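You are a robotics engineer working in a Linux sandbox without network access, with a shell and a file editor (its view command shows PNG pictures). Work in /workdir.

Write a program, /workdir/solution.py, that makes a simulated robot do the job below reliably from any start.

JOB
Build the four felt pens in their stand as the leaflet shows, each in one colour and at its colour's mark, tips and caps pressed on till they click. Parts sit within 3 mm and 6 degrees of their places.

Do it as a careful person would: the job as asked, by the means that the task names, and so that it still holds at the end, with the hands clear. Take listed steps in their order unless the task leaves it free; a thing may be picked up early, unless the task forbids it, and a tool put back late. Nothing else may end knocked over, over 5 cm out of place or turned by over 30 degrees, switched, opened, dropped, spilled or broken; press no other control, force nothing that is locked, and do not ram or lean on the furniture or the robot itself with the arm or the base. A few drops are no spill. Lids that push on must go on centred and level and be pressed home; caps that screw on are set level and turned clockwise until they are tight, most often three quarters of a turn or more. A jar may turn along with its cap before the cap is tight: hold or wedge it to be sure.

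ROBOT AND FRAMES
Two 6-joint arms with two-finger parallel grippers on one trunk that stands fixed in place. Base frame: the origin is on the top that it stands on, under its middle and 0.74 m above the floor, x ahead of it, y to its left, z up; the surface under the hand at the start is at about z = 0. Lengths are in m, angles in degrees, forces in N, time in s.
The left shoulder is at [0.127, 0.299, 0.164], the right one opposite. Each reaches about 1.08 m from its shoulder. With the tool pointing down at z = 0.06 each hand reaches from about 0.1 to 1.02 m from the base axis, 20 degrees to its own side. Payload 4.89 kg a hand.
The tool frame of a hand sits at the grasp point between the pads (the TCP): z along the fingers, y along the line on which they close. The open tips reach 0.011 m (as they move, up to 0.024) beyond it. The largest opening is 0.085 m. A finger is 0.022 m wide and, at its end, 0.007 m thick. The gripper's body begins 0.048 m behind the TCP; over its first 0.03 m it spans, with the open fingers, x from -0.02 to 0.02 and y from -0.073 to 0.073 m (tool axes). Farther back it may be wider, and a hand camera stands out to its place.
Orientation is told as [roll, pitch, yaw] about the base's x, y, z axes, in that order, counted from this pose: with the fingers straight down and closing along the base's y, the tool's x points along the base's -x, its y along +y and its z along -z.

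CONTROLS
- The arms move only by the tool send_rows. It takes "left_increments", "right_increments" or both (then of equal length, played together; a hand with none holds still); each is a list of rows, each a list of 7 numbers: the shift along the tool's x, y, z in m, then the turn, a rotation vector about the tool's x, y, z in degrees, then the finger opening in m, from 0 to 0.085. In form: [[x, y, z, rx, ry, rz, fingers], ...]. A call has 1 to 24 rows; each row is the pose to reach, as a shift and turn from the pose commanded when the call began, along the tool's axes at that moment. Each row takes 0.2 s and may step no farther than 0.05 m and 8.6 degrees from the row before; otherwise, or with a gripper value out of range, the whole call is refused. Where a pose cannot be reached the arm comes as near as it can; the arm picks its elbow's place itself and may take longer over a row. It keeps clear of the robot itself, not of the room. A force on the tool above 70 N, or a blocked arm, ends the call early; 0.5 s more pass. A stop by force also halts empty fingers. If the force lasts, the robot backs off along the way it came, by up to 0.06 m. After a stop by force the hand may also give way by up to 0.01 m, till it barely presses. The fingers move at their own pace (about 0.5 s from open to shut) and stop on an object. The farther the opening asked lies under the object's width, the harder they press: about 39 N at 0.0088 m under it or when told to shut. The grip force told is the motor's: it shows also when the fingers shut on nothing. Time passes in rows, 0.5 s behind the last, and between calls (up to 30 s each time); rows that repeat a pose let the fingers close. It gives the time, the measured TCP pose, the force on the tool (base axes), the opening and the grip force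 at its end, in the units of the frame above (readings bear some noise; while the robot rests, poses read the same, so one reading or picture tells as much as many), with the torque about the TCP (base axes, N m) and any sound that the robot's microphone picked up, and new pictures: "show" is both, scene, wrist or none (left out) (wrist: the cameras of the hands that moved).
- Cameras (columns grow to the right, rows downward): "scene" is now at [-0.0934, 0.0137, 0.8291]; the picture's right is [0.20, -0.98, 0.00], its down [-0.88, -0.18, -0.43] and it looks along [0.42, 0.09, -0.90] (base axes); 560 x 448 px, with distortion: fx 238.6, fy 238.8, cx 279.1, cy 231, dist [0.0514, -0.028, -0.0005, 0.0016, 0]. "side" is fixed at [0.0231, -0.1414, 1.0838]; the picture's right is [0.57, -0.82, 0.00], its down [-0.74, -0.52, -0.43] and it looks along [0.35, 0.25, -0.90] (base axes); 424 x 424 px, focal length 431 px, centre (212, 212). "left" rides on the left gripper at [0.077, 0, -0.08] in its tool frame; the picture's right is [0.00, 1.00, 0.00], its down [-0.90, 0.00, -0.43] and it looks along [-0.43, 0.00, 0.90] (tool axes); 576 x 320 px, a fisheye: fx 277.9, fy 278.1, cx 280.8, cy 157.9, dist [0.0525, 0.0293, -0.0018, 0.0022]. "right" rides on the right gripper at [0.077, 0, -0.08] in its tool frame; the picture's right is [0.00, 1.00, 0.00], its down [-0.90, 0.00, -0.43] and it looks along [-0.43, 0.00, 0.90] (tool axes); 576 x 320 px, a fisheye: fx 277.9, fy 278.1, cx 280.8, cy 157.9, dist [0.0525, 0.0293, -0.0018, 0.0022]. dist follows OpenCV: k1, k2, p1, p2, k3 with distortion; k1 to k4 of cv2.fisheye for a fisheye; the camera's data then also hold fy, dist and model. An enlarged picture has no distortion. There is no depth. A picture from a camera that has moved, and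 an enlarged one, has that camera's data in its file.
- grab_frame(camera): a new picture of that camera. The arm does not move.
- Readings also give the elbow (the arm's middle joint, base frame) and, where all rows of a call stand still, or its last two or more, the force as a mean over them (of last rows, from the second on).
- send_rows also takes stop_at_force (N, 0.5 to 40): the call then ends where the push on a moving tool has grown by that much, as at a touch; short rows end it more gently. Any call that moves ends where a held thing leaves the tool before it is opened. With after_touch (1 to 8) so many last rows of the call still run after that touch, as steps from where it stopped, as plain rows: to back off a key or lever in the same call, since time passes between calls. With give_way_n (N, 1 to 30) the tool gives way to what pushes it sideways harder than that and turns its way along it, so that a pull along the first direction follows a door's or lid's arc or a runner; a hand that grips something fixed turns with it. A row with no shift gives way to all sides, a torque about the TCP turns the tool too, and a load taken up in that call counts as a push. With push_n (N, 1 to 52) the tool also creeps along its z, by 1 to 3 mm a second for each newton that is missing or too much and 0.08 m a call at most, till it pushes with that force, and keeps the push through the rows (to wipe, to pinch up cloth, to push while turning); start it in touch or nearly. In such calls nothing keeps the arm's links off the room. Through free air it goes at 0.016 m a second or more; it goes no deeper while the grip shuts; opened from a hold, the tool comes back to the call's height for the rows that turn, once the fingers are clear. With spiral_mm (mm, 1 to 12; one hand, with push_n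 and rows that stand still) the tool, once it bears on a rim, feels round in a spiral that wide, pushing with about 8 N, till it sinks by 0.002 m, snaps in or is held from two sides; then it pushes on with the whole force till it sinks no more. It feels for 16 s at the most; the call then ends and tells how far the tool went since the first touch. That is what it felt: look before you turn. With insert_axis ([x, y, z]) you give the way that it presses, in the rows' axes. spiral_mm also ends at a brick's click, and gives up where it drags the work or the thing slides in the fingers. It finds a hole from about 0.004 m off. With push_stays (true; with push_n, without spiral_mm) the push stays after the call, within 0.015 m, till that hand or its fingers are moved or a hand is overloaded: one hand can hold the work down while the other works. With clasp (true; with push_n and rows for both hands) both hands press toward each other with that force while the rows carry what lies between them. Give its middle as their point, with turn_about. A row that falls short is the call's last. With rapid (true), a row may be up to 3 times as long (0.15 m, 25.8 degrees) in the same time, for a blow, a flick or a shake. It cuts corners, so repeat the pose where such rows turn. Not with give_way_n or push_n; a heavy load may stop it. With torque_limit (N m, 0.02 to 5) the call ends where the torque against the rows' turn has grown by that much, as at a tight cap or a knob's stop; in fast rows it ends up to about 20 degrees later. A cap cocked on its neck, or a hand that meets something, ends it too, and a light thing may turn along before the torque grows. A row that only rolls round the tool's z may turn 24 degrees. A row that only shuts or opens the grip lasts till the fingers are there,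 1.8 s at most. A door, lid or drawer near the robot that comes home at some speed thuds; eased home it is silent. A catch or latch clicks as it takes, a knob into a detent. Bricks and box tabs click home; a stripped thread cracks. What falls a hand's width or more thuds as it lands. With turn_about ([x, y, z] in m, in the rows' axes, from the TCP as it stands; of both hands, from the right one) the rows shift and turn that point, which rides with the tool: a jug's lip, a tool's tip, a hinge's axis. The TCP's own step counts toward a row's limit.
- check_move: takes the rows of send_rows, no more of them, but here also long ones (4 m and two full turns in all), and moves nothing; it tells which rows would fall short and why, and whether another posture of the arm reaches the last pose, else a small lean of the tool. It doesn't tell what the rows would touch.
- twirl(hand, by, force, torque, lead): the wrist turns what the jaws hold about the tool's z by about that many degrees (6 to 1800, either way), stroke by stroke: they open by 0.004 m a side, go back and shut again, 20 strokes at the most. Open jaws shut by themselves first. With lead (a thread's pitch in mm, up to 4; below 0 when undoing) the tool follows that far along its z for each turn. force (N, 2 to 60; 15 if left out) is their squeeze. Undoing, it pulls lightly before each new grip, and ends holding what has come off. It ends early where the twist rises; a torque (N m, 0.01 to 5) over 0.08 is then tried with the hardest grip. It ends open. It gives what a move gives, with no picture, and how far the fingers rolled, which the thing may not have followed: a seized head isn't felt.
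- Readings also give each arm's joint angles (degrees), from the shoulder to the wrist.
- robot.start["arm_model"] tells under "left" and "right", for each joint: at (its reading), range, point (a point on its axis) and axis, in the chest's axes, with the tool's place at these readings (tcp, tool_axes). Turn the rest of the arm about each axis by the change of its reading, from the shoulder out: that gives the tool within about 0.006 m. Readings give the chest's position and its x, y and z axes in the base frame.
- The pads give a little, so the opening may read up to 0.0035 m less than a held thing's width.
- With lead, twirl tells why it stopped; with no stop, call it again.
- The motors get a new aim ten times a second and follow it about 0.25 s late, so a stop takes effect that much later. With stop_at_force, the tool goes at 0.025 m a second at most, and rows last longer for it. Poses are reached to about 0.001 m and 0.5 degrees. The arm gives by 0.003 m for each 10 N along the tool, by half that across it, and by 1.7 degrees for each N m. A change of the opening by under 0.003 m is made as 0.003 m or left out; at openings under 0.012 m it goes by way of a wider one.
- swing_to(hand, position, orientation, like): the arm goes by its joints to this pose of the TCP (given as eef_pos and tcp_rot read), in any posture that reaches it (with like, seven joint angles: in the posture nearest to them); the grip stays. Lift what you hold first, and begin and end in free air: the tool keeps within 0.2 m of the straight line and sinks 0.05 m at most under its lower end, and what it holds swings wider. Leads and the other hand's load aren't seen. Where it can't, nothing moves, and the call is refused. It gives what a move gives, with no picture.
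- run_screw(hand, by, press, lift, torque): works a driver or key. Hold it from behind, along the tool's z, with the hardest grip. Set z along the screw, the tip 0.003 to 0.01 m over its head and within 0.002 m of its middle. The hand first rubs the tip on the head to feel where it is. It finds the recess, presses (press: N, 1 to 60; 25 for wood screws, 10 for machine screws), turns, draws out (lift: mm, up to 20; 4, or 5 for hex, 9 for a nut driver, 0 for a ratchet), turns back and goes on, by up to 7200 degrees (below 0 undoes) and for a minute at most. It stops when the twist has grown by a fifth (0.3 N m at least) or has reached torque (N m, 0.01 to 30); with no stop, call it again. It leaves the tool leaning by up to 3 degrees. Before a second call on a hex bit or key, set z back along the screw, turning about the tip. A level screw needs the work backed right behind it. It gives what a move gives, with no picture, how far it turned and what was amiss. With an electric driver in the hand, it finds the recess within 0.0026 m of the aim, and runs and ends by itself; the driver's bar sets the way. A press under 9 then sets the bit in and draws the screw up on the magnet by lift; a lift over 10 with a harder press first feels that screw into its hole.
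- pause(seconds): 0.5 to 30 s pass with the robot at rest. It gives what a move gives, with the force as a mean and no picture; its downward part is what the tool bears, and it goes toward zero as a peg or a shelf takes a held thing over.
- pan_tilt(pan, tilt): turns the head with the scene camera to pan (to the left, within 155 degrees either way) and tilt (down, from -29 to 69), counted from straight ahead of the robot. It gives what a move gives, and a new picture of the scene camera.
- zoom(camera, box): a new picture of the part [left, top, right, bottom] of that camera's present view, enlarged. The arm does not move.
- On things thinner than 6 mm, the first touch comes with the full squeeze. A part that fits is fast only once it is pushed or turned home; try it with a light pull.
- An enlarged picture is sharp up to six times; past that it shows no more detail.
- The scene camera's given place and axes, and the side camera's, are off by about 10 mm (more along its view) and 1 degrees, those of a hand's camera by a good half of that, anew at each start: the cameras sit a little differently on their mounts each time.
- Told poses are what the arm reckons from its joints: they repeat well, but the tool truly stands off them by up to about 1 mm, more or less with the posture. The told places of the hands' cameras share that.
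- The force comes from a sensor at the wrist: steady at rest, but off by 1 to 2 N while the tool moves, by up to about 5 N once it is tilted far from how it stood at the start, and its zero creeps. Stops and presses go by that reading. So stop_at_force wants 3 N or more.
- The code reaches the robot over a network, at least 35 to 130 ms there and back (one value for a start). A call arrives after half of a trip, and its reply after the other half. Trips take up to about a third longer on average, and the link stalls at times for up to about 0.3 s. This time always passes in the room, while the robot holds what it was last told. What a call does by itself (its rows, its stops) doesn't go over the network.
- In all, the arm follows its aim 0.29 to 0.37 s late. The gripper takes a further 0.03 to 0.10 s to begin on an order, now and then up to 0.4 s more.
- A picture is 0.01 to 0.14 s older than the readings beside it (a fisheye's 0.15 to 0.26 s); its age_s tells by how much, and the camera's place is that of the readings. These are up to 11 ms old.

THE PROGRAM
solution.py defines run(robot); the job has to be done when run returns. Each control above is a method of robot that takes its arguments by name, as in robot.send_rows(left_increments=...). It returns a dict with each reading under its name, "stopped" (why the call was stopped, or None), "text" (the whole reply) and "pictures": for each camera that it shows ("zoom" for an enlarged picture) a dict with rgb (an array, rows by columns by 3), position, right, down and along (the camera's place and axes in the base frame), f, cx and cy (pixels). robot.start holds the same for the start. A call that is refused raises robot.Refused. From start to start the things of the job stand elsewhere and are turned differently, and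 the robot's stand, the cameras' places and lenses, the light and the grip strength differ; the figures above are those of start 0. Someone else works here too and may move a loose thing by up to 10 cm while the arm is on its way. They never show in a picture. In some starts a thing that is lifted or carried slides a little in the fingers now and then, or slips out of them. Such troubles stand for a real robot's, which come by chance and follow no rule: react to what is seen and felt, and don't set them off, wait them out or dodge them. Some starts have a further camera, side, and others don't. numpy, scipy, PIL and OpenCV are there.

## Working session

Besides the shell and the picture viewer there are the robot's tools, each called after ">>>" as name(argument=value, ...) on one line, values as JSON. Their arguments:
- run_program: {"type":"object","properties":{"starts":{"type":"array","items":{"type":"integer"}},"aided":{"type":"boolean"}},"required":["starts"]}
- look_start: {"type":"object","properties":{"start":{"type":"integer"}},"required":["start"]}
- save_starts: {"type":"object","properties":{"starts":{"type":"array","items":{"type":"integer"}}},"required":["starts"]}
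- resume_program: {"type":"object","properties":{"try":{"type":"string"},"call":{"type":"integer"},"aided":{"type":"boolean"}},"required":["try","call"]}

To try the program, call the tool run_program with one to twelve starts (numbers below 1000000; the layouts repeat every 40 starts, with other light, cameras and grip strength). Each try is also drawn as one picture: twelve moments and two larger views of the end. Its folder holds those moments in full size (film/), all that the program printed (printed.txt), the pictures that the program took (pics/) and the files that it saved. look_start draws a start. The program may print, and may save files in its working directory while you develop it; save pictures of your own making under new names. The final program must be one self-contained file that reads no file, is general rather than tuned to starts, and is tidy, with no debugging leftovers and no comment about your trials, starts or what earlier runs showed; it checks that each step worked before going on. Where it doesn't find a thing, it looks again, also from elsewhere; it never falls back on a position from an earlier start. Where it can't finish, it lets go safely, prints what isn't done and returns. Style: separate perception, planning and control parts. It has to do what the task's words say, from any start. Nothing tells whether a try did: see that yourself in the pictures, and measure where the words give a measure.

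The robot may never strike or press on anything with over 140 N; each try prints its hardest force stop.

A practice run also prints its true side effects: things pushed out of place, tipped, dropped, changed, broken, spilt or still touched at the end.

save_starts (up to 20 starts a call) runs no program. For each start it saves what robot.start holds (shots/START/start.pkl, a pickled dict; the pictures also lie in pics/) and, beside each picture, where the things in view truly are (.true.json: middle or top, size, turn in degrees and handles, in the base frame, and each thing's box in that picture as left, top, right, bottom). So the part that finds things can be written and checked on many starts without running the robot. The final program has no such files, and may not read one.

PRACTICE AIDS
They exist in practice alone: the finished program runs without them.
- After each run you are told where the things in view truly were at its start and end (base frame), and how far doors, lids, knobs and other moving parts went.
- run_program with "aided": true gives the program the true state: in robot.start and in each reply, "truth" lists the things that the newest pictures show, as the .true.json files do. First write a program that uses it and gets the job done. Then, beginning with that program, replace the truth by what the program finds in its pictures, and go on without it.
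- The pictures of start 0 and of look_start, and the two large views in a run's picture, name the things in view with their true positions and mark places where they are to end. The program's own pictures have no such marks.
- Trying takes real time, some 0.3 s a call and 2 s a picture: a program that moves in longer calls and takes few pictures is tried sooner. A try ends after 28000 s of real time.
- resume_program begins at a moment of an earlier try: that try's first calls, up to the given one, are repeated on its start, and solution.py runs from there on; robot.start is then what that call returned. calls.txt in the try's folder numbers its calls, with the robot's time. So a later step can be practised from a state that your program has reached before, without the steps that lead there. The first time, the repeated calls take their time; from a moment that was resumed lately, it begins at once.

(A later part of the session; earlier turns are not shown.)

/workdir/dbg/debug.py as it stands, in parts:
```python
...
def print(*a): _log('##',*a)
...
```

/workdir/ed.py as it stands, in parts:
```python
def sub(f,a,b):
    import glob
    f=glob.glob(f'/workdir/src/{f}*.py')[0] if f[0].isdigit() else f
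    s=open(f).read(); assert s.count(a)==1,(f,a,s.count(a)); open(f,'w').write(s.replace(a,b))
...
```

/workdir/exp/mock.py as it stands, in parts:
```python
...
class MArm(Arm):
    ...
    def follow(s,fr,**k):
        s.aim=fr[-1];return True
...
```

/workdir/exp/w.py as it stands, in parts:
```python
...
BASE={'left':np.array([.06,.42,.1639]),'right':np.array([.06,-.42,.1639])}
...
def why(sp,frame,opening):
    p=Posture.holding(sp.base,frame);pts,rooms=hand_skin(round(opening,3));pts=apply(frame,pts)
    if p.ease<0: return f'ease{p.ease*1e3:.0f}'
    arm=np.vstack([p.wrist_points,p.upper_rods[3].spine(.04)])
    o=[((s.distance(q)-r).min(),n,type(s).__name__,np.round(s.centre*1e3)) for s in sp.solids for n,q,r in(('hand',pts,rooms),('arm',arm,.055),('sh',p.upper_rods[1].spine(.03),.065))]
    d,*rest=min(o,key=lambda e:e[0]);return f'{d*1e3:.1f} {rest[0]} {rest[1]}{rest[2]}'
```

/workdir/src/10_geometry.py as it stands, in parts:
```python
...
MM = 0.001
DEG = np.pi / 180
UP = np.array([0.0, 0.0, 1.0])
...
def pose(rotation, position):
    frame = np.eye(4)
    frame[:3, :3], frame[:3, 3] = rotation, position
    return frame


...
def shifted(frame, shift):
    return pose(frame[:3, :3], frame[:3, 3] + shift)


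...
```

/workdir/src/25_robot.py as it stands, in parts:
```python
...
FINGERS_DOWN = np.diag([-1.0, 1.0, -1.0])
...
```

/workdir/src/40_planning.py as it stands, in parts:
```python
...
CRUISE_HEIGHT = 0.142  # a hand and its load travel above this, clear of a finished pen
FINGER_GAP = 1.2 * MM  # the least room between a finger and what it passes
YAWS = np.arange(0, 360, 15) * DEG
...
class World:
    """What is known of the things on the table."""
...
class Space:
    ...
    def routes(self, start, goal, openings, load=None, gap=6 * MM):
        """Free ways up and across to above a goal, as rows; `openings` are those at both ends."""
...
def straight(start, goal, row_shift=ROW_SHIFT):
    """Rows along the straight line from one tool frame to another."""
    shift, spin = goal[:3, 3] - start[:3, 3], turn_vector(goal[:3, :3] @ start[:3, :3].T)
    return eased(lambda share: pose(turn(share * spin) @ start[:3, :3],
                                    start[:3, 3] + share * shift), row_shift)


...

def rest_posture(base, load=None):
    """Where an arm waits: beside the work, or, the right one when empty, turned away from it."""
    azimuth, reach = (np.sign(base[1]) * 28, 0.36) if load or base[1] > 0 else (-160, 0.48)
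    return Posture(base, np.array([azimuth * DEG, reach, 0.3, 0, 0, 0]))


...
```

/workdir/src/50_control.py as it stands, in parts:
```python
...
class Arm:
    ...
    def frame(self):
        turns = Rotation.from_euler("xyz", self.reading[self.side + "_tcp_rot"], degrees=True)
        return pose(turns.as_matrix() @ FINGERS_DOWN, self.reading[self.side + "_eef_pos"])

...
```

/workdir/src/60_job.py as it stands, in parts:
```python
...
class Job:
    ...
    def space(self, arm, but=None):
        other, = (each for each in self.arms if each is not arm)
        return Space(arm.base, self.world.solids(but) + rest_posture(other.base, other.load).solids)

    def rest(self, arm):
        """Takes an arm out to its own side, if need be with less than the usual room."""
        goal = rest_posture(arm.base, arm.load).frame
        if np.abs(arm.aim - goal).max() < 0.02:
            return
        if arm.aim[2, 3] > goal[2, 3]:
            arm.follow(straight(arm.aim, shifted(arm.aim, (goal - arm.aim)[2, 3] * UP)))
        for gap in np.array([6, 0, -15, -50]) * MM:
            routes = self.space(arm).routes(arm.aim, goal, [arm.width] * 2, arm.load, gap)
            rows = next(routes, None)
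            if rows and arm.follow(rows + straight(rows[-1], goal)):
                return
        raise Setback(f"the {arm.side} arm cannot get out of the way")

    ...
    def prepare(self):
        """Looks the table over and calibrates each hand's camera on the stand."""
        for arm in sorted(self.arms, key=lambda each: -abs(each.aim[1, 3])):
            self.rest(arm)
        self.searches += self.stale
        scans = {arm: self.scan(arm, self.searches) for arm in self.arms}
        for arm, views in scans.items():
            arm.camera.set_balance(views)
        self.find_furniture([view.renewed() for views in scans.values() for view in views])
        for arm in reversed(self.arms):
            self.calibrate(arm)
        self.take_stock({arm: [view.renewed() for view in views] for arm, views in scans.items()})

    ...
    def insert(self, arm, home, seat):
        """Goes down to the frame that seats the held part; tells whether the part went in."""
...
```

```bash
cd /workdir && cat exp/t31.py exp/t27.py exp/t26.py exp/st.py; cat dbg/debug.py; cat build.sh py.sh lg.sh ed.py; cat dev.py
```

```text
import sys;sys.path.insert(0,'/workdir/exp')
from t26 import *
for st in range(20):
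    r=pickle.load(open(f'shots/{st}/start.pkl','rb'));o=[]
    for side in BASE:
        f=pose(Rotation.from_euler('xyz',r[side+'_tcp_rot'],degrees=True).as_matrix()@FINGERS_DOWN,r[side+'_eef_pos'])
        o.append(f"{np.round(f[:3,3]*1e3)} {r[side+'_tcp_rot'][2]:.0f} {why(space(World(),side),f,.085).split('[')[0] }")
    print(st,*o)
import sys;sys.path.insert(0,'/workdir/exp')
from mock import *
p=lying(TIP,'green',268.4,-379.3,21,6.0)
w=world((273,48.7,40),(300,283,85.6),(315.3,-254.9,-90),(524,18,-2),p)
j=MJob(w)
for n in range(5):
    j.take(w.loose[p.key])
    if any(a.load for a in j.arms): break
print(j.ev)
from t26 import frame_at
for run,c,side in (('021_start6',52,'right'),('021_start12',487,'left'),('021_start12',496,'left')):
    j=MJob(w);a=j.arms[side=='right'];a.aim=frame_at(run,c,side);print([bool(next(j.space(a).routes(a.aim,rest_posture(a.base).frame,[.085]*2,None,g*MM),0)) for g in (6,0,-15)])
import sys;sys.path.insert(0,'/workdir/exp')
from w import *
def parts(p):
    points, rooms = (values[::-5] for values in hand_skin(WIDE_OPEN));hand = apply(p.frame, points)
    return np.array([p.span - 0.155, 0.805 - p.span, p.reach - 0.118,0.2 * (171 * DEG - abs(p.roll)), 0.2 * (65 * DEG - abs(p.splay)),*((rod.distance(hand) - rooms).min() - gap for rod, gap in zip(p.upper_rods, (0, 0, 0.047, 0.005))),*(rod.distance(p.wrist_points).min() - 0.055 for rod in p.upper_rods[:3])])*1e3
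def frame_at(run,c,side):
    st,rec=pickle.load(open(f'runs/{run}/rec.pkl','rb'))
    r=[r for n,k,r in rec[:c] if isinstance(r,dict) and 't' in r][-1]
    return pose(Rotation.from_euler('xyz',r[side+'_tcp_rot'],degrees=True).as_matrix()@FINGERS_DOWN,r[side+'_eef_pos'])
if __name__=='__main__':
  for run,c,side in (('021_start6',52,'right'),('021_start12',487,'left'),('021_start12',490,'left'),('021_start12',496,'left')):
    f=frame_at(run,c,side);p=Posture.holding(BASE[side],f);w=world((315,134,-124),(315,380,90),(315,-155,-90),(520,0,0))
    print(run,f[:3,3]*1e3,p.values*[1/DEG,1e3,1e3,1/DEG,1/DEG,1/DEG],parts(p),why(space(w,side),f,.085))
    g=rest_posture(BASE[side]).frame
    for h in (0,.1): print('   ',[why(space(w,side),x,.03) for x in sweep(BASE[side],shifted(f,h*UP),shifted(g,(f[2,3]+h-g[2,3])*UP),0,0,.025)[:6]])
import sys,glob,re,numpy as np
for f in sorted(g for a in sys.argv[1:] for g in glob.glob(f'runs/{a}*/log.txt')):
    o=[];pick=''
    for l in open(f):
        if 'pick True' in l: pick=' '.join(l.split()[6:8])+l.split(' w ')[1][:6]
        if '  confirm' in l: tilt=l.split('tilt')[1].split()[0]
        if '  held' in l:
            t=float(l.split()[4]);a,b=[np.array(x.split(),float) for x in re.findall(r'\[(.*?)\]',l)]
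            if t<.6 or np.abs(a).max()>2.6 or np.abs(b).max()>4: o.append(f'{l.split()[0]} {pick} {t} {a}{b};')
        if 'insert False' in l: o.append(l.split()[0]+' '+l.split('insert')[1].strip())
        if 'pick True' in l and tilt in('11','23','41'): o.append('lean:'+pick)
    if o: print(f[5:-8],*o)


# ---- DEBUG (not part of the final program)
import pickle as _pk, traceback as _tb, time as _time, builtins as _bi
_LOG=[];_REC=[];_T=[0.0];_NZ=[0];_JOB=[None]
def _f(v,k=1e3,n=1): return '['+' '.join(f'{x*k:.{n}f}' for x in np.ravel(v))+']'
def _log(*a): _LOG.append(f'{_T[0]:.0f}s c{len(_REC)} z{_NZ[0]-1} '+' '.join(map(str,a)))
def print(*a): _log('##',*a)
def _p(p): return f'{p} {_f(p.middle)} yaw {bearing(p.axis)/DEG:.0f} pitch {np.arcsin(np.clip(p.axis[2],-1,1))/DEG:.1f}'
class _Robot:
    def __init__(s,r): s.r=r;s.start=r.start;s.Refused=r.Refused
    def __getattr__(s,name):
        def f(**kw):
            try: rep=getattr(s.r,name)(**kw)
            except s.Refused as e:
                _REC.append((name,kw,str(e)));_log('REFUSED',name,e);raise
            _REC.append((name,kw,{**rep,'pictures':{k:{a:b for a,b in v.items() if a!='rgb'} for k,v in rep['pictures'].items()}}))
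            _T[0]=rep.get('t',_T[0]);_NZ[0]+=name=='zoom'
            if name=='check_move' and 'short' in rep['text']: _log('  check:',rep['text'][:150])
            if rep['stopped']: _log('  stop:',rep['stopped'][:110])
            if 'out of reach' in rep['text']: _log('  OUT OF REACH')
            if 'leant' in rep['text'] or 'struck' in rep['text']: _log('## LEANT',[l for l in rep['text'].split('\n') if 'leant' in l or 'struck' in l])
            if 'heard' in rep: _log('  heard:',rep['heard'])
            return rep
        return f
def _wrap(owner,name,after=None,before=None):
    get=(lambda n:owner[n]) if isinstance(owner,dict) else (lambda n:getattr(owner,n))
    try: old=get(name)
    except (KeyError,AttributeError): return
    def new(*a,**k):
        if before: before(*a,**k)
        r=old(*a,**k)
        if after: after(r,*a,**k)
        return r
    owner.__setitem__(name,new) if isinstance(owner,dict) else setattr(owner,name,new)
_G=globals();_LAST={}
_wrap(_G,'fit_outline',lambda r,t,*a,**k:_LAST.__setitem__(type(t).__name__,(r[1],r[0].middle-t.middle,r[0])))
_wrap(_G,'refine_part',lambda r,t,v,*a,**k:_LAST.__setitem__('refine',r))
_wrap(_G,'calibrate',lambda r,c,v:_log('calib',len(v),r and _f(r.middle),_f(c.correction[:3,3]),_f(turn_vector(c.correction[:3,:3]),1/DEG,2)))
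_wrap(_G,'find_parts',lambda r,*a,**k:_log('  seen',' '.join(f'{p.colour[:3]}-{p.shape.name[:3]}:{t:.2f}' for p,t in r)))
_wrap(_G,'fit_held',lambda r,p,v,t:_log('  held',f'{r[1]:.2f}','foot',_f((r[0].at(0)-p.at(0))@t[:3,:3]),'tilt',_f(np.cross(p.axis,r[0].axis)@t[:3,:3],1/DEG)))
_wrap(_G,'find_clip',lambda r,c,v:_log('  clip',r and round(wrap(r-bearing(_JOB[0].world.stand.frame[:3,0]))/DEG,1),_p(c),f"{_LAST['refine'][1]:.2f}"))
def _stock(r,j,s):
    w=j.world;_log('stock',*[f'{type(b).__name__} {_f(b.frame[:3,3])} {bearing(b.frame[:3,0])/DEG:.1f}' for b in (*w.blocks,w.leaflet) if b],'missing',[f'{c} {s.name}' for s,c in j.wanted() if (s,c) not in w.loose])
_wrap(Job,'take_stock',_stock)
_wrap(Job,'inspect',lambda r,j,p:_log('inspect',_p(r),'moved',_f(r.middle-p.middle)))
_wrap(Job,'confirm',lambda r,j,a,p:_log('  confirm',a.side,p,_f(r),f"{_LAST['refine'][1]:.2f}",'tilt',round(np.arccos(min(1,-a.aim[2,2]))/DEG),'open',_f(a.opening)))
_wrap(Job,'pick',lambda r,j,a,p,g:_log('pick',r,a.side,p,'w',_f(a.width),a.load and _f(a.load.at(0))+_f(a.load.axis,1,2)))
_wrap(Job,'lay_down',lambda r,j,a:_log('laid',_f(a.aim[:3,3])))
_wrap(Job,'roll',lambda r,j,a,p:_log('roll',r,p))
_wrap(Job,'find_seat',lambda r,j,v,s,c,*a:_log('  seat',_f(r.at(0)),'stand',f"{_LAST['Stand'][0]:.2f}",_f(_LAST['Stand'][1]),*(() if s is BARREL else ('pen',f"{_LAST['Part'][0]:.2f}",_f(_LAST['Part'][1])))))
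_wrap(Job,'insert',lambda r,j,a,h,s:_log('insert',r,s,'off',_f((a.frame-h)[:3,3]),'F',_f(a.force,1)))
def _press(r,a,floor,un):
    R=[x[2] for x in _REC[_LAST['n']:] if x[0]=='send_rows']
    _log('  press',a.clicks,f'zero {un:.1f}',' '.join(f"{(x[a.side+'_eef_pos'][2]-floor)*1e3:.1f}/{x[a.side+'_force'][2]:.0f}" for x in R))
_wrap(Arm,'press',_press,lambda *a:_LAST.__setitem__('n',len(_REC)))
_wrap(Arm,'sound_out',lambda r,a,f,F:_log('  gap',_f(r),'F',_f(a.force,1),'stand',f"{_LAST['Stand'][0]:.2f}",_f(_LAST['Stand'][1])))
_wrap(Job,'secure',lambda r,j,a,s,c:_log('DONE',c,s.name,a.clicks))
_wrap(Job,'recover',None,lambda j,*a:_log('  last fits',{k:round(v[0],2) for k,v in _LAST.items() if k not in('n','refine')},'refine' in _LAST and _p(_LAST['refine'][0])+f" {_LAST['refine'][1]:.2f}"))
_wrap(Job,'__init__',lambda r,j,rb:_JOB.__setitem__(0,j))
_run=run
def run(robot):
    t0=_time.process_time()
    try: _run(_Robot(robot))
    except Exception: _log('## CRASH',_tb.format_exc()[-700:])
    if type(robot).__name__!='Replay':
        open('log.txt','w').write('\n'.join(_LOG)+'\n');_pk.dump((robot.start,_REC),open('rec.pkl','wb'))
        L=[l.replace('## ','').replace('Looking again, since ','') for l in _LOG if '##' in l]
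        _bi.print(' | '.join(L[:5]+L[5:][-1:]),f'({len(L)-1} setbacks, cpu {_time.process_time()-t0:.0f})')
#!/bin/sh
# build.sh [final]: joins src/*.py (plus the debug hooks unless "final") into solution.py
cd /workdir
if [ "$1" = final ]; then cat src/*.py > solution.py; else cat src/*.py dbg/debug.py $1 > solution.py; fi
python -c "import ast;ast.parse(open('solution.py').read())" && python solution.py && wc -l solution.py
#!/bin/sh
PYTHONPATH=/workdir:$PYTHONPATH exec python "$@"
#!/bin/sh
# lg.sh RUN FROM TO [WIDTH]: log lines between two sim times
awk -v a=$2 -v b=$3 '{t=$1+0} t>=a && t<=b' /workdir/runs/$1/log.txt | grep -v 'heard: snap' | sed 's/stopped in row \([0-9]*\) (\(.\)[a-z]* hand): the force on the tool changed.*/row \1 \2 touch/; s/ Rack .*missing/ missing/' | cut -c1-${4:-170}
def sub(f,a,b):
    import glob
    f=glob.glob(f'/workdir/src/{f}*.py')[0] if f[0].isdigit() else f
    s=open(f).read(); assert s.count(a)==1,(f,a,s.count(a)); open(f,'w').write(s.replace(a,b))
def block(f,start,end,new):
    "replaces from the text `start` up to (not including) the text `end`"
    import glob
    f=glob.glob(f'/workdir/src/{f}*.py')[0] if f[0].isdigit() else f
    s=open(f).read(); assert s.count(start)==1,(f,start,s.count(start)); i=s.index(start); j=s.index(end,i+1) if end else len(s)
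    open(f,'w').write(s[:i]+new+s[j:])
import glob,json,pickle,sys,time,types
import numpy as np,cv2
S=types.ModuleType('S');sys.modules['S']=S
for f in sorted(glob.glob('/workdir/src/*.py')): exec(compile(open(f).read(),f,'exec'),S.__dict__)
globals().update({k:v for k,v in S.__dict__.items() if not k.startswith('__')})
np.set_printoptions(precision=1,suppress=True,linewidth=170)
def pic(f):
    p=json.load(open(f.replace('.png','.json')));p['rgb']=cv2.imread(f)[:,:,::-1].copy();return p
def zooms(run): return sorted(glob.glob(f'/workdir/runs/{run}/pics/*zoom.png'),key=lambda f:int(f.split('/')[-1].split('_')[0]))
def truth(st):
    seen={}
    for f in glob.glob(f'/workdir/shots/{st%40}/pics/*.true.json'):
        for t in json.load(open(f))['things']: seen[(t['name'],tuple(t['centre']))]=t
    return list(seen.values())
def draw(view,things,out=None,scale=1,screens=()):
    im=cv2.resize(np.clip(view.raw[...,::-1],0,255).astype(np.uint8),None,fx=scale,fy=scale,interpolation=cv2.INTER_CUBIC)
    for t in things:
        if t is None: continue
        p,_=t.outline(local(t.frame,view.eye));p=apply(t.frame,p);p=p[view.sees(p,screens)]
        for u in (view.project(p)+.5)*scale-.5: cv2.circle(im,(int(round(u[0])),int(round(u[1]))),0,(255,0,255),-1)
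    if out: cv2.imwrite(out,im)
    return im
import re
class Run:
    "views of a logged run under its calibration"
    def __init__(s,name):
        s.name=name;s.start,s.rec=pickle.load(open(f'/workdir/runs/{name}/rec.pkl','rb'));s.files=zooms(name)
        s.cams={k:HandCamera(s.start['pictures'][k]) for k in('left','right')};s.z=[];last={}
        for n,kw,r in s.rec:
            if isinstance(r,str): continue
            if n=='zoom': s.z.append((kw['camera'],r['pictures']['zoom'],last))
            elif 't' in r: last=r
        L=[l for l in open(f'/workdir/runs/{name}/log.txt') if ' calib ' in l and 'None' not in l]
        for l in L:
            side=s.z[int(l.split()[2][1:])][0]
            _,t,r=[np.array(x.split(),float) for x in re.findall(r'\[(.*?)\]',l)];s.cams[side].correction=pose(turn(r*DEG),t*MM)
        for k,c in s.cams.items(): c.set_balance([s.view(i) for i in range(8) if s.z[i][0]==k])
    def tool(s,i):
        side,p,r=s.z[i];return pose(Rotation.from_euler('xyz',r[side+'_tcp_rot'],degrees=True).as_matrix()@FINGERS_DOWN,r[side+'_eef_pos'])
    def view(s,i):
        side,p,r=s.z[i];return View({**p,'rgb':cv2.imread(s.files[i])[:,:,::-1].copy()},s.cams[side],finger_boxes(s.tool(i),r[side+'_grip_width']+MM))
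def sheet(ims,out='/workdir/pics/m.png',cols=3,w=512):
    ims=[cv2.resize(i,(w,int(w*i.shape[0]/i.shape[1])),interpolation=cv2.INTER_AREA) for i in ims];h=max(i.shape[0] for i in ims)
    ims=[np.pad(i,((0,h-i.shape[0]),(0,0),(0,0))) for i in ims];ims+=[ims[0]*0]*(-len(ims)%cols)
    cv2.imwrite(out,np.vstack([np.hstack(ims[k:k+cols]) for k in range(0,len(ims),cols)]))
```

```bash
cd /workdir && cat src/30_perception.py | sed -n 1,330p
```

```text
# ======================================================================================
# Perception
# ======================================================================================

TABLE_AREA = np.array([[-0.1, -0.75], [0.72, 0.85]])  # corners of the area that is mapped
MAP_CELL = 2 * MM
LEAST_TRUST, FULL_TRUST = 0.45, 0.82


def camera_frame(picture):
    """Where the robot reckons that a picture was taken from."""
    axes = np.array([picture["right"], picture["down"], picture["along"]]).T
    return pose(Rotation.from_matrix(axes).as_matrix(), picture["position"])


class HandCamera:
    """A wrist camera: its fisheye lens, and how it really sits on its mount."""

    def __init__(self, picture):
        self.focal = np.array([picture["f"], picture.get("fy", picture["f"])])
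        self.centre = np.array([picture["cx"], picture["cy"]])
        self.distortion = np.array(picture.get("dist", np.zeros(4)))[:4]
        self.size = np.array(picture["rgb"].shape[1::-1])
        self.correction = np.eye(4)
        self.balance = np.ones(3, np.float32)

    def box_around(self, points):
        """The box to enlarge so as to show these points, given in the camera's axes."""
        off_axis = np.arctan2(norm(points[:, :2]), points[:, 2])[:, None]
        bent = off_axis * (1 + off_axis ** [2, 4, 6, 8] @ self.distortion[:, None])
        pixels = self.centre + self.focal * bent * unit(points[:, :2])
        middle = np.clip((pixels.min(0) + pixels.max(0)) / 2, 20, self.size - 20)
        half = np.clip(np.ptp(pixels, axis=0).max() / 2, 45, 150)
        half = np.minimum(half, np.minimum(middle, self.size - middle))
        return [int(round(value)) for value in (*(middle - half), *(middle + half))]

    def set_balance(self, views):
        """Takes the colour cast from pictures that show mostly the grey table."""
        pixels = np.vstack([view.raw[::6, ::6].reshape(-1, 3) for view in views]) + 1.0
        dull = pixels[np.ptp(pixels, axis=1) < 0.3 * pixels.max(1)]
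        if len(dull) > 0.1 * len(pixels):
            cast = np.median(dull / dull.mean(1, keepdims=True), axis=0)
            self.balance = (1 / cast).astype(np.float32)


class View:
    """An enlarged picture of a hand camera; `fingers` are the solids that block its sight."""

    def __init__(self, picture, camera, fingers=()):
        self.picture, self.camera, self.fingers = picture, camera, list(fingers)
        self.raw = np.asarray(picture["rgb"], np.float32)
        self.rgb = cv2.GaussianBlur(self.raw * camera.balance, (0, 0), 0.7)
        self.told = camera_frame(picture)
        self.frame = self.told @ camera.correction
        self.eye = self.frame[:3, 3]
        self.focal, self.centre = picture["f"], np.array([picture["cx"], picture["cy"]]) - 0.5
        self.size = np.array(self.raw.shape[1::-1])

    def renewed(self):
        """The same picture under the camera's present calibration."""
        return View(self.picture, self.camera, self.fingers)

    def project(self, points, frame=None):
        inner = local(self.frame if frame is None else frame, points)
        return self.centre + self.focal * inner[..., :2] / np.maximum(inner[..., 2:], MM)

    def rays(self, pixels):
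        inner = np.c_[(pixels - self.centre) / self.focal, np.ones(len(pixels))]
        return inner @ self.frame[:3, :3].T

    def pixel_size(self, point):
        return max(local(self.frame, point)[2], 0.02) / self.focal

    def frames(self, points, border=3):
        pixels = self.project(points)
        return ((pixels >= border) & (pixels < self.size - 1 - border)).all(-1)

    def sees(self, points, screens=()):
        seen = self.frames(points)
        for solid in (*self.fingers, *screens):
            seen &= ~solid.hides(self.eye, points)
        return seen

    def sample(self, image, points):
        """The image's values where a two-dimensional array of points appears."""
        pixels = self.project(points).astype(np.float32)
        return cv2.remap(image, pixels, None, cv2.INTER_LINEAR, borderMode=cv2.BORDER_REPLICATE)

    @cached_property
    def likeness(self):
        """For each material, how much each pixel looks like it, from 0 to 1."""
        hue, saturation, value = cv2.split(cv2.cvtColor(self.rgb, cv2.COLOR_RGB2HSV))

        def tinted(middle, spread, dullest):
            off = np.abs((hue - middle + 180) % 360 - 180)
            return (ramp(off, spread + 6, spread) * ramp(saturation, dullest, dullest + 0.15)
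                    * ramp(value, 15, 30))

        coloured = tinted(355, 14, 0.3) + tinted(135, 35, 0.08) + tinted(226, 18, 0.25)
        window = int(self.focal * 0.035 / max(self.eye[2], 0.1)) | 1
        dark = ramp(value / (fill_gaps(cv2.blur(value, (5, 5)), window) + 1), 0.75, 0.55)
        yellow = self.rgb[..., :2].mean(2) - self.rgb[..., 2]
        glare = ramp(self.raw[..., :2].min(2), 240, 250)
        return {"dye": coloured, "plastic": fill_gaps(np.maximum(coloured, dark), window // 5 | 1),
                "wood": np.maximum(ramp(yellow, 18, 40) * tinted(44, 24, 0.05), 0.8 * glare),
                "paper": self.rgb.min(2) / 255}

    @cached_property
    def shades(self):
        """The picture on a scale on which dark or dull-coloured things stand out as well."""
        return np.dstack([np.sqrt(self.rgb + 10), 3 * self.likeness["dye"]])


def fill_gaps(image, width):
    return cv2.morphologyEx(image, cv2.MORPH_CLOSE, np.ones((width, width), np.uint8))


def find_edges(view, points, tangents, reach):
    """Looks across an outline for the picture's edges.

    Returns for each point the direction across, how far that way the edge lies and how clear
    it is, from 0 to 1.
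    """
    across = unit(np.cross(points - view.eye, tangents))
    step = max(view.pixel_size(points.mean(0)) / 2, reach / 30)
    count = int(reach / step) + 4
    offsets = np.arange(-count, count + 1) * step
    lines = points[:, None] + offsets[:, None] * across[:, None]
    colours = sum(view.sample(view.rgb, lines + k * step * tangents[:, None]) for k in (-3, 0, 3))
    shades = np.sqrt(colours / 3 + 10)
    contrast, offsets = norm(shades[:, 4:] - shades[:, :-4]), offsets[3:-3]
    before, here, after = contrast[:, :-2], contrast[:, 1:-1], contrast[:, 2:]
    peaks = (here >= before) & (here > after) & (here > 0.25)
    best = np.argmax(peaks * np.sqrt(here) * np.exp(-0.7 * (offsets / reach) ** 2), axis=1)
    pick = np.arange(len(points)), best
    strength = peaks[pick] * ramp(here[pick], 0.2, 0.7)
    slope = norm(colours[:, 4:] - colours[:, :-4])
    before, here, after = slope[:, :-2][pick], slope[:, 1:-1][pick], slope[:, 2:][pick]
    between = np.clip(0.5 * (after - before) / np.maximum(2 * here - before - after, 1e-3), -1, 1)
    return across, offsets[best] + between * step, strength


def measure_outline(thing, views, reach, screens):
    """For each view that shows a thing: rows of (point, direction across, miss, found, pixel)."""
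    for view in views:
        points, tangents = thing.outline(local(thing.frame, view.eye))
        points, tangents = apply(thing.frame, points), tangents @ thing.frame[:3, :3].T
        seen = view.sees(points, screens)
        if seen.sum() >= 10:
            points, pixel = points[seen], view.pixel_size(points[seen].mean(0))
            edges = find_edges(view, points, tangents[seen], max(reach, 2 * pixel))
            yield np.column_stack([points, *edges, np.full(len(points), pixel)])


def robust_step(slopes, miss, found, pixel, span, stiffness, change):
    """The further change that best explains the misses, with little heed to stray ones."""
    step = np.zeros_like(change)
    for share in (1, 0.5, 0.3, 0.2, 0.2):
        left = (miss - slopes @ step) / np.maximum(share * span, 0.6 * pixel)
        weighted = slopes.T * found / (1 + left ** 2) ** 2 / (1.5 * pixel) ** 2
        step = np.linalg.solve(weighted @ slopes + stiffness, weighted @ miss - stiffness @ change)
    return step


def outline_support(thing, views, screens):
    """The share of a thing's visible outline that lies on edges; each view may be a bit off."""
    borne_out = [np.zeros(1)]
    for rows in measure_outline(thing, views, 0.6 * MM, screens):
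        across, (miss, found, pixel) = rows[:, 3:6], rows[:, 6:].T
        shift = robust_step(across, miss, found, pixel, 0.6 * MM, np.eye(3) / (0.3 * MM) ** 2,
                            np.zeros(3))
        borne_out.append(found * (abs(miss - across @ shift) < np.maximum(0.3 * MM, 0.9 * pixel)))
    return float(np.concatenate(borne_out).mean())


def fit_outline(thing, views, slack, reach=2 * MM, screens=(), about=None):
    """Moves a thing till its outline lies on the edges in the views.

    slack tells how far it may be off: three shifts in mm and three turns in degrees, along
    the axes of the frame `about` (else the base's axes at the thing's middle). Returns the
    moved thing and the support for it, from 0 to 1.
    """
    about = pose(np.eye(3), thing.middle) if about is None else about
    axes, pivot, start = about[:3, :3], about[:3, 3], thing.frame
    stiffness = np.diag((np.array(slack) * np.repeat([MM, DEG], 3)) ** -2.0)
    change = np.zeros(6)
    for span in (reach, *np.geomspace(reach, 0.5 * MM, 4)):
        rows = np.vstack([np.zeros((0, 9)), *measure_outline(thing, views, span, screens)])
        if len(rows) < 20:
            return thing, 0.0
        levers, across = rows[:, :3] - pivot - axes @ change[:3], rows[:, 3:6]
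        slopes = np.c_[across @ axes, np.cross(levers, across) @ axes]
        change += robust_step(slopes, *rows[:, 6:].T, span, stiffness, change)
        frame = shifted(turned(start, turn(axes @ change[3:]), pivot), axes @ change[:3])
        thing = replace(thing, frame=frame)
    return thing, outline_support(thing, views, screens)


def top_map(views, material, height):
    """What the views show of a material on a level plane: (map, seen cells, their points)."""
    rays = [(view.eye, view.rays(view.size * [[0, 0], [0, 1], [1, 0], [1, 1]])) for view in views]
    corners = np.vstack([eye + ray * eye[2] / np.maximum(-ray[:, 2:], 0.1) for eye, ray in rays])
    area = np.clip([corners.min(0)[:2], corners.max(0)[:2]], *TABLE_AREA)
    ticks = [np.arange(low - 0.01, high + 0.01, MAP_CELL) for low, high in area.T]
    x, y = np.meshgrid(*ticks, indexing="ij")
    points = np.stack([x, y, np.full_like(x, height)], -1)
    seen = [view.frames(points) for view in views]
    total = sum(mask * view.sample(view.likeness[material], points)
                for mask, view in zip(seen, views))
    count = sum(seen)
    return (total / np.maximum(count, 1)).astype(np.float32), count > 0, points


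def match_pattern(image, points, pattern, yaws, radius):
    """The best place and yaw of a pattern on a top map, as (frame, contrast)."""
    ticks = np.arange(-int(radius / MAP_CELL), int(radius / MAP_CELL) + 1) * MAP_CELL
    x, y = np.meshgrid(ticks, ticks, indexing="ij")
    best, frame = -np.inf, None
    for yaw in yaws:
        weights = pattern(x * np.cos(yaw) + y * np.sin(yaw), y * np.cos(yaw) - x * np.sin(yaw))
        plus, minus = np.maximum(weights, 0), np.maximum(-weights, 0)
        kernel = (plus / plus.sum() - minus / minus.sum()).astype(np.float32)
        scores = cv2.filter2D(image, -1, kernel, borderType=cv2.BORDER_CONSTANT)
        cell = np.unravel_index(scores.argmax(), scores.shape)
        if scores[cell] > best:
            best, frame = scores[cell], pose(turn(yaw * UP), points[cell] * [1, 1, 0])
    return frame, float(best)


def find_blocks(kind, views, known=()):
    """Searches the views for wooden blocks of a kind, other than the known ones."""
    wood, seen, points = top_map(views, "wood", kind.size[2])
    wood[~seen] = 0.5
    yaws = np.arange(0, 360 if kind is Stand else 180, 4) * DEG
    known = list(known)
    for _ in range(5):
        for block in known:
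            wood[block.solids[0].distance(points * [1, 1, 0]) < 4 * MM] = 0
        frame, contrast = match_pattern(wood - 0.5, points, kind.pattern, yaws, 0.15)
        if contrast < 0.4:
            return
        block = kind(frame)
        known.append(block)
        camera = min(views, key=lambda view: norm(view.eye - block.middle)).camera
        own_views = [view for view in views if view.camera is camera]
        for reach in (8 * MM, 3 * MM):
            block, support = fit_outline(block, own_views, (8, 8, 8, 0.2, 0.2, 4), reach)
        if support * np.mean(np.any([view.frames(block.rim) for view in views], axis=0)) > 0.4:
            yield block


def find_stand(views):
    return next(find_blocks(Stand, views), None)


def find_holders(views, stand):
    """The rack and the board, which look alike but for their height; None if not seen."""
    blocks = sorted(itertools.islice(find_blocks(Board, views, [stand]), 2),
                    key=lambda block: block.middle[2])
    rise, rack = Rack.size[2] - Board.size[2], None
    if len(blocks) == 2 or (blocks and blocks[0].frame[2, 3] > rise / 2):
        rack = Rack(shifted(blocks.pop().frame, -rise * UP))
    return rack, blocks[0] if blocks else None


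def find_leaflet(views):
    """Finds the sheet by the step to white at its lower edge; it stands beyond the work."""
    points = top_map(views, "paper", 0.0)[2]
    edge = np.zeros(points.shape[:2], np.float32)
    for view in views:
        paper, inside = view.likeness["paper"], points + [5 * MM, 0, 0]
        before, beyond = view.sample(paper, points), view.sample(paper, inside)
        step = ramp(beyond / (before + 0.01), 1.05, 1.2) * ramp(beyond / np.median(paper), 0.9, 1.1)
        edge = np.maximum(edge, step * (view.frames(inside) & (points[..., 0] > 0.35)))
    frame, contrast = match_pattern(edge, points, Leaflet.pattern, np.arange(-30, 31) * DEG, 0.26)
    return Leaflet(frame) if contrast > 0.3 else None


def read_marks(stand, views):
    """The number of the hole at each colour's mark."""
    spots = stand.marks[:, None] + np.linspace(-10, 10, 5)[:, None] * MM * stand.frame[:3, 0]
    seen = sum((view.sample(view.rgb, spots) * view.frames(spots)[..., None]).sum(1)
               for view in views)
    tints = np.c_[seen / seen.sum(1, keepdims=True), np.zeros(4)]
    return dict(zip(COLOURS, linear_sum_assignment(tints.T, maximize=True)[1]))


def face_board(board, views, parts):
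    """Turns the board end for end if what seemed to be its holes are its pegs."""
    def evidence(option):
        brightness = [view.sample(view.likeness["paper"], option.holes[None])[0][
            view.frames(option.holes)] for view in views]
        standing = sum(norm(spots - part.at(0)).min() < 12 * MM for part in parts
                       for shape, spots in ((CAP, option.pegs), (TIP, option.holes))
                       if part.shape is shape and part.upright)
        return standing - np.mean(np.concatenate([[0.5], *brightness]))

    return max(board, Board(turned(board.frame, turn(np.pi * UP), board.middle)), key=evidence)


def calibrate(camera, views):
    """Finds how a camera sits on its hand from views of the stand taken from several sides.

    Returns the stand, or None if the views do not agree on one place for it.
    """
    sightings = [(view, find_stand([view])) for view in views]
    sightings = [(view, stand) for view, stand in sightings if stand]
    if len(sightings) < max(4, len(views) - 2):
        return None
    spots = np.vstack([Stand.row(Stand.pitch, y) for y in (Stand.hole_y, Stand.mark_y)])
    first = sightings[0][1].frame

    def unpack(values):
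        return (pose(turn(values[3:6]), values[:3]),
                first @ pose(turn(values[9:]), values[6:9]))

    def misses(values):
        correction, frame = unpack(values)
        pixels = [view.project(apply(frame, spots), view.told @ correction)
                  - view.project(apply(stand.frame, spots)) for view, stand in sightings]
        on_table = np.r_[frame[2, :2] / (0.1 * DEG), frame[2, 3] / (2 * MM)]
        return np.r_[np.ravel(pixels), values[:3] / 0.015, values[3:6] / (2 * DEG), on_table]

    solution = least_squares(misses, np.zeros(12), x_scale=MM)
    if np.sqrt(np.mean(solution.fun ** 2)) > 1.2:
        return None
    camera.correction, frame = unpack(solution.x)
    return Stand(frame)
```

```bash
cd /workdir && cat exp/w.py exp/mock.py; ./py.sh exp/t31.py
```

```text
from dev import *
BASE={'left':np.array([.06,.42,.1639]),'right':np.array([.06,-.42,.1639])}
def lying(shape,col,x,y,yaw,z=None):
    ax=heading(yaw*DEG);m=np.array([x*MM,y*MM,shape.radius if z is None else z*MM])
    return Part(shape,col,pose(swing(UP,ax),m-ax*shape.length/2))
def at(kind,x,y,yaw): return kind(pose(turn(yaw*DEG*UP),[x*MM,y*MM,0]))
def world(stand,rack,board,leaf,*parts):
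    w=World();w.stand,w.rack,w.board,w.leaflet=at(Stand,*stand),at(Rack,*rack),at(Board,*board),at(Leaflet,*leaf)
    w.holes=dict(zip(COLOURS,range(4)));w.loose={p.key:p for p in parts}
    for c in COLOURS: w.built[c]=[BARREL,CORE]
    return w
def space(w,side,but=None): return Space(BASE[side],w.solids(but)+rest_posture(BASE['left' if side=='right' else 'right']).solids)
def why(sp,frame,opening):
    p=Posture.holding(sp.base,frame);pts,rooms=hand_skin(round(opening,3));pts=apply(frame,pts)
    if p.ease<0: return f'ease{p.ease*1e3:.0f}'
    arm=np.vstack([p.wrist_points,p.upper_rods[3].spine(.04)])
    o=[((s.distance(q)-r).min(),n,type(s).__name__,np.round(s.centre*1e3)) for s in sp.solids for n,q,r in(('hand',pts,rooms),('arm',arm,.055),('sh',p.upper_rods[1].spine(.03),.065))]
    d,*rest=min(o,key=lambda e:e[0]);return f'{d*1e3:.1f} {rest[0]} {rest[1]}{rest[2]}'
"planner test on random layouts with a purely kinematic arm: mock.py SEED0 SEED1"
import sys;sys.path.insert(0,'/workdir/exp')
from w import *
class MArm(Arm):
    def __init__(s,side): s.side=side;s.base=BASE[side];s.aim=rest_posture(s.base).frame;s.opening=.085;s.load=None;s.clicks=0;s.w=None
    frame=property(lambda s:s.aim);force=property(lambda s:np.zeros(3))
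    width=property(lambda s:s.opening or s.w or 0)
    def can_follow(s,fr): return all(Posture.holding(s.base,f).ease>-.003 for f in fr)
    def follow(s,fr,**k):
        s.aim=fr[-1];return True
    def settle(s): pass
    def sound_out(s,f,F): s.aim=f;return 0
    def press(s,floor,u): s.aim=shifted(s.aim,(floor+MM-s.aim[2,3])*UP)
class MJob(Job):
    def __init__(s,w): s.arms=[MArm(k) for k in BASE];s.arm=s.arms[0];s.world=w;s.ev=[];s.lost={};s.mistakes=[]
    def inspect(s,p): return p
    def confirm(s,a,p): return np.zeros(3)
    def pick(s,a,p,gs):
        def tap():
            for g in gs: a.w=g.width;yield g
        r=Job.pick(s,a,p,tap())
        if r: s.ev.append(a.side[0].upper()+('e' if a.w>.04 else ''))
        return r
    def lay_down(s,a): Job.lay_down(s,a);s.ev.append('lay')
    def roll(s,a,p):
        a.w=0;r=Job.roll(s,a,p)
        if r: s.ev.append('roll')
        return r
    def line_up(s,a): return shifted(a.aim,-(entry_depth(a.load.shape)+HOVER)*UP),s.world.seated(*a.load.key)
def layout(seed):
    g=np.random.default_rng(seed);bx=g.choice([315,315,315,265]);by=g.choice([-155,-205,-255])
    while 1:
        w=world((bx-20+g.uniform(-40,40),by+285+g.uniform(-50,50),g.uniform(-180,180)),(bx-10,by+530,90),(bx,by,-90),(bx+200,by+260+g.uniform(-60,60),g.uniform(-6,6)))
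        rim=apply(w.stand.frame,w.stand.outline(UP)[0])*[1,1,0]
        if min(b.solids[0].distance(rim).min() for b in (w.rack,w.board,w.leaflet))>.02: break
    w.holes=dict(zip(COLOURS,g.permutation(4)))
    for shape in (TIP,CAP):
        for k,c in enumerate(g.permutation(COLOURS)):
            c=str(c);home=(w.board.holes if shape is TIP else w.board.pegs)[k]
            while 1:
                if g.random()<.05: p=Part(shape,c,pose(np.eye(3),home-shape.sunk*UP));ok=all(s.distance(p.middle)>.012 for q in w.loose.values() for s in q.solids)
                else:
                    xy=home*1e3+([g.uniform(-100,-38),g.uniform(-30,30),0] if shape is TIP else [g.uniform(-40,85),g.uniform(-35,35),0])
                    p=lying(shape,c,*xy[:2],g.uniform(-180,180),1e3*(shape.radius+ground_height(xy*MM,w.blocks)))
                    ok=Space(BASE['left'],w.solids()).part_room(moved(p,pose(np.eye(3),2*MM*UP)))>0 and norm((p.middle-BASE['right'])[:2])>.15
                if ok: break
            w.loose[p.key]=p
    return w
if __name__=='__main__':
  for seed in range(int(sys.argv[1]),int(sys.argv[2])):
    w=layout(seed);j=MJob(w);t0=time.time();out=[]
    for shape in (TIP,CAP):
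        todo=list(COLOURS);again=True
        while todo:
            c=todo.pop(0);j.ev=[];p=w.loose[shape,c]
            try:
                for n in range(5):
                    j.take(w.loose[shape,c])
                    for a in j.arms:
                        if a.load: j.fit(a)
                    if shape in w.built[c]: break
                else: raise Setback('loop')
                out.append(''.join(j.ev))
            except Setback as e:
                if again and todo and not any(a.load for a in j.arms): todo.append(c);again=False;out.append('later');continue
                out.append(f"FAIL({''.join(j.ev)} {e} {p.middle*1e3} {bearing(p.axis)/DEG:.0f} board {w.board.middle[:2]*1e3})");w.place(p.key)
                for a in j.arms: a.load=None
    print(seed,f'{time.time()-t0:.0f}s',*out,flush=True)
0 [555. 541. 319.] 0 -9.4 arm Box [474. -24. 346.] 0 -36.2 arm Box
1 [533. 173. 331.] -0 -20.9 arm Box [ 643. -266.  291.] 0 -34.6 hand Box
2 [568. 556. 274.] 0 36.3 arm Box [388.  21. 338.] 0 -27.9 arm Box
3 [624. 427. 311.] 0 -16.4 hand Box [469. -80. 337.] -0 -27.2 arm Box
4 [532. 396. 301.] 0 8.9 arm Box [ 546. -129.  334.] 0 -24.0 arm Box
5 [544. 420. 335.] 0 -25.1 arm Box [554. -89. 308.] 0 1.6 arm Box
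6 [586. 464. 292.] 0 17.9 arm Box [558. -55. 313.] 0 -3.4 arm Box
7 [431. 198. 355.] 0 -45.1 arm Box [ 589. -181.  288.] 0 18.9 hand Box
8 [544. 251. 253.] 0 53.9 arm Box [ 658. -306.  261.] 0 -50.3 hand Box
9 [426. 488. 289.] 0 20.7 arm Box [474.  24. 292.] 0 18.0 arm Box
10 [582. 283. 330.] 0 -20.3 arm Box [ 509. -236.  326.] 0 -16.1 arm Box
11 [590. 319. 346.] 0 -36.5 arm Box [ 569. -178.  342.] 0 -32.3 arm Box
12 [615. 496. 252.] 0 -6.8 hand Box [ 604. -143.  281.] 0 3.9 hand Box
13 [633. 378. 279.] 0 -25.3 hand Box [ 547. -126.  296.] 0 14.4 arm Box
14 [548. 331. 313.] 0 -3.2 arm Box [ 546. -128.  342.] 0 -32.5 arm Box
15 [576. 144. 323.] 0 -13.2 arm Box [ 475. -299.  355.] 0 -44.9 arm Box
16 [518. 217. 291.] 0 19.0 arm Box [ 510. -235.  316.] 0 -5.7 arm Box
17 [518. 216. 343.] 0 -32.7 arm Box [ 526. -196.  259.] -0 50.8 arm Box
18 [622. 281. 303.] 0 -13.8 hand Box [ 600. -197.  313.] 0 -2.6 arm Box
19 [468. 308. 352.] -0 -42.1 arm Box [ 541. -150.  338.] 0 -28.1 arm Box
```

```bash
cd /workdir && cat > /tmp/e1.py <<'EOF'
from ed import *
sub('60','''        if arm.aim[2, 3] > goal[2, 3]:
            arm.follow(straight(arm.aim, shifted(arm.aim, (goal - arm.aim)[2, 3] * UP)))
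        for gap in np.array([6, 0, -15, -50]) * MM:''','''        for gap in np.array([6, 0, -15, -40]) * MM:''')
sub('60','''        for arm in sorted(self.arms, key=lambda each: -abs(each.aim[1, 3])):
            self.rest(arm)
''','''        for arm in sorted(self.arms, key=lambda each: -abs(each.aim[1, 3])):
            if not self.stale:
                arm.follow(straight(arm.aim, drawn_back(arm.aim)))
            self.rest(arm)
''')
sub('40','''def rest_posture(base, load=None):''','''def drawn_back(frame):
    """The nearest tool frame that is above the leaflet, and clear of the walls and the shelf."""
    return pose(frame[:3, :3], [min(frame[0, 3], 0.57), min(frame[1, 3], 0.66), WAITING_HEIGHT])


def rest_posture(base, load=None):''')
sub('40','np.array([azimuth * DEG, reach, 0.3, 0, 0, 0])','np.array([azimuth * DEG, reach, WAITING_HEIGHT, 0, 0, 0])')
sub('40','FINGER_GAP = 1.2','WAITING_HEIGHT = 0.3\nFINGER_GAP = 1.2')
EOF
./py.sh /tmp/e1.py
cat > exp/t32.py <<'EOF'
import sys;sys.path.insert(0,'/workdir/exp')
from t26 import *
g=np.random.default_rng(0);bad=0
for n in range(150):
    side=('left','right')[n%2]
    p=[g.uniform(.36,.69),g.uniform(.1,.62) if side=='left' else g.uniform(-.38,.08),g.uniform(.24,.37)]
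    f=drawn_back(pose(FINGERS_DOWN,p));sp=space(World(),side)
    r=[bool(next(sp.routes(f,rest_posture(BASE[side]).frame,[.085]*2,None,gp*MM),0)) for gp in (6,)]
    if not r[0]: print(side,np.array(p)*1e3,[bool(next(sp.routes(f,rest_posture(BASE[side]).frame,[.085]*2,None,gp*MM),0)) for gp in (0,-15,-40)],why(sp,f,.085))
print('done')
EOF
OMP_NUM_THREADS=1 ./py.sh exp/t32.py; OMP_NUM_THREADS=1 ./py.sh exp/t27.py
```

```text
done
['roll', 'roll', 'R', 'lay', 'R']
[False, True, True]
[True, True, True]
[False, False, True]
```

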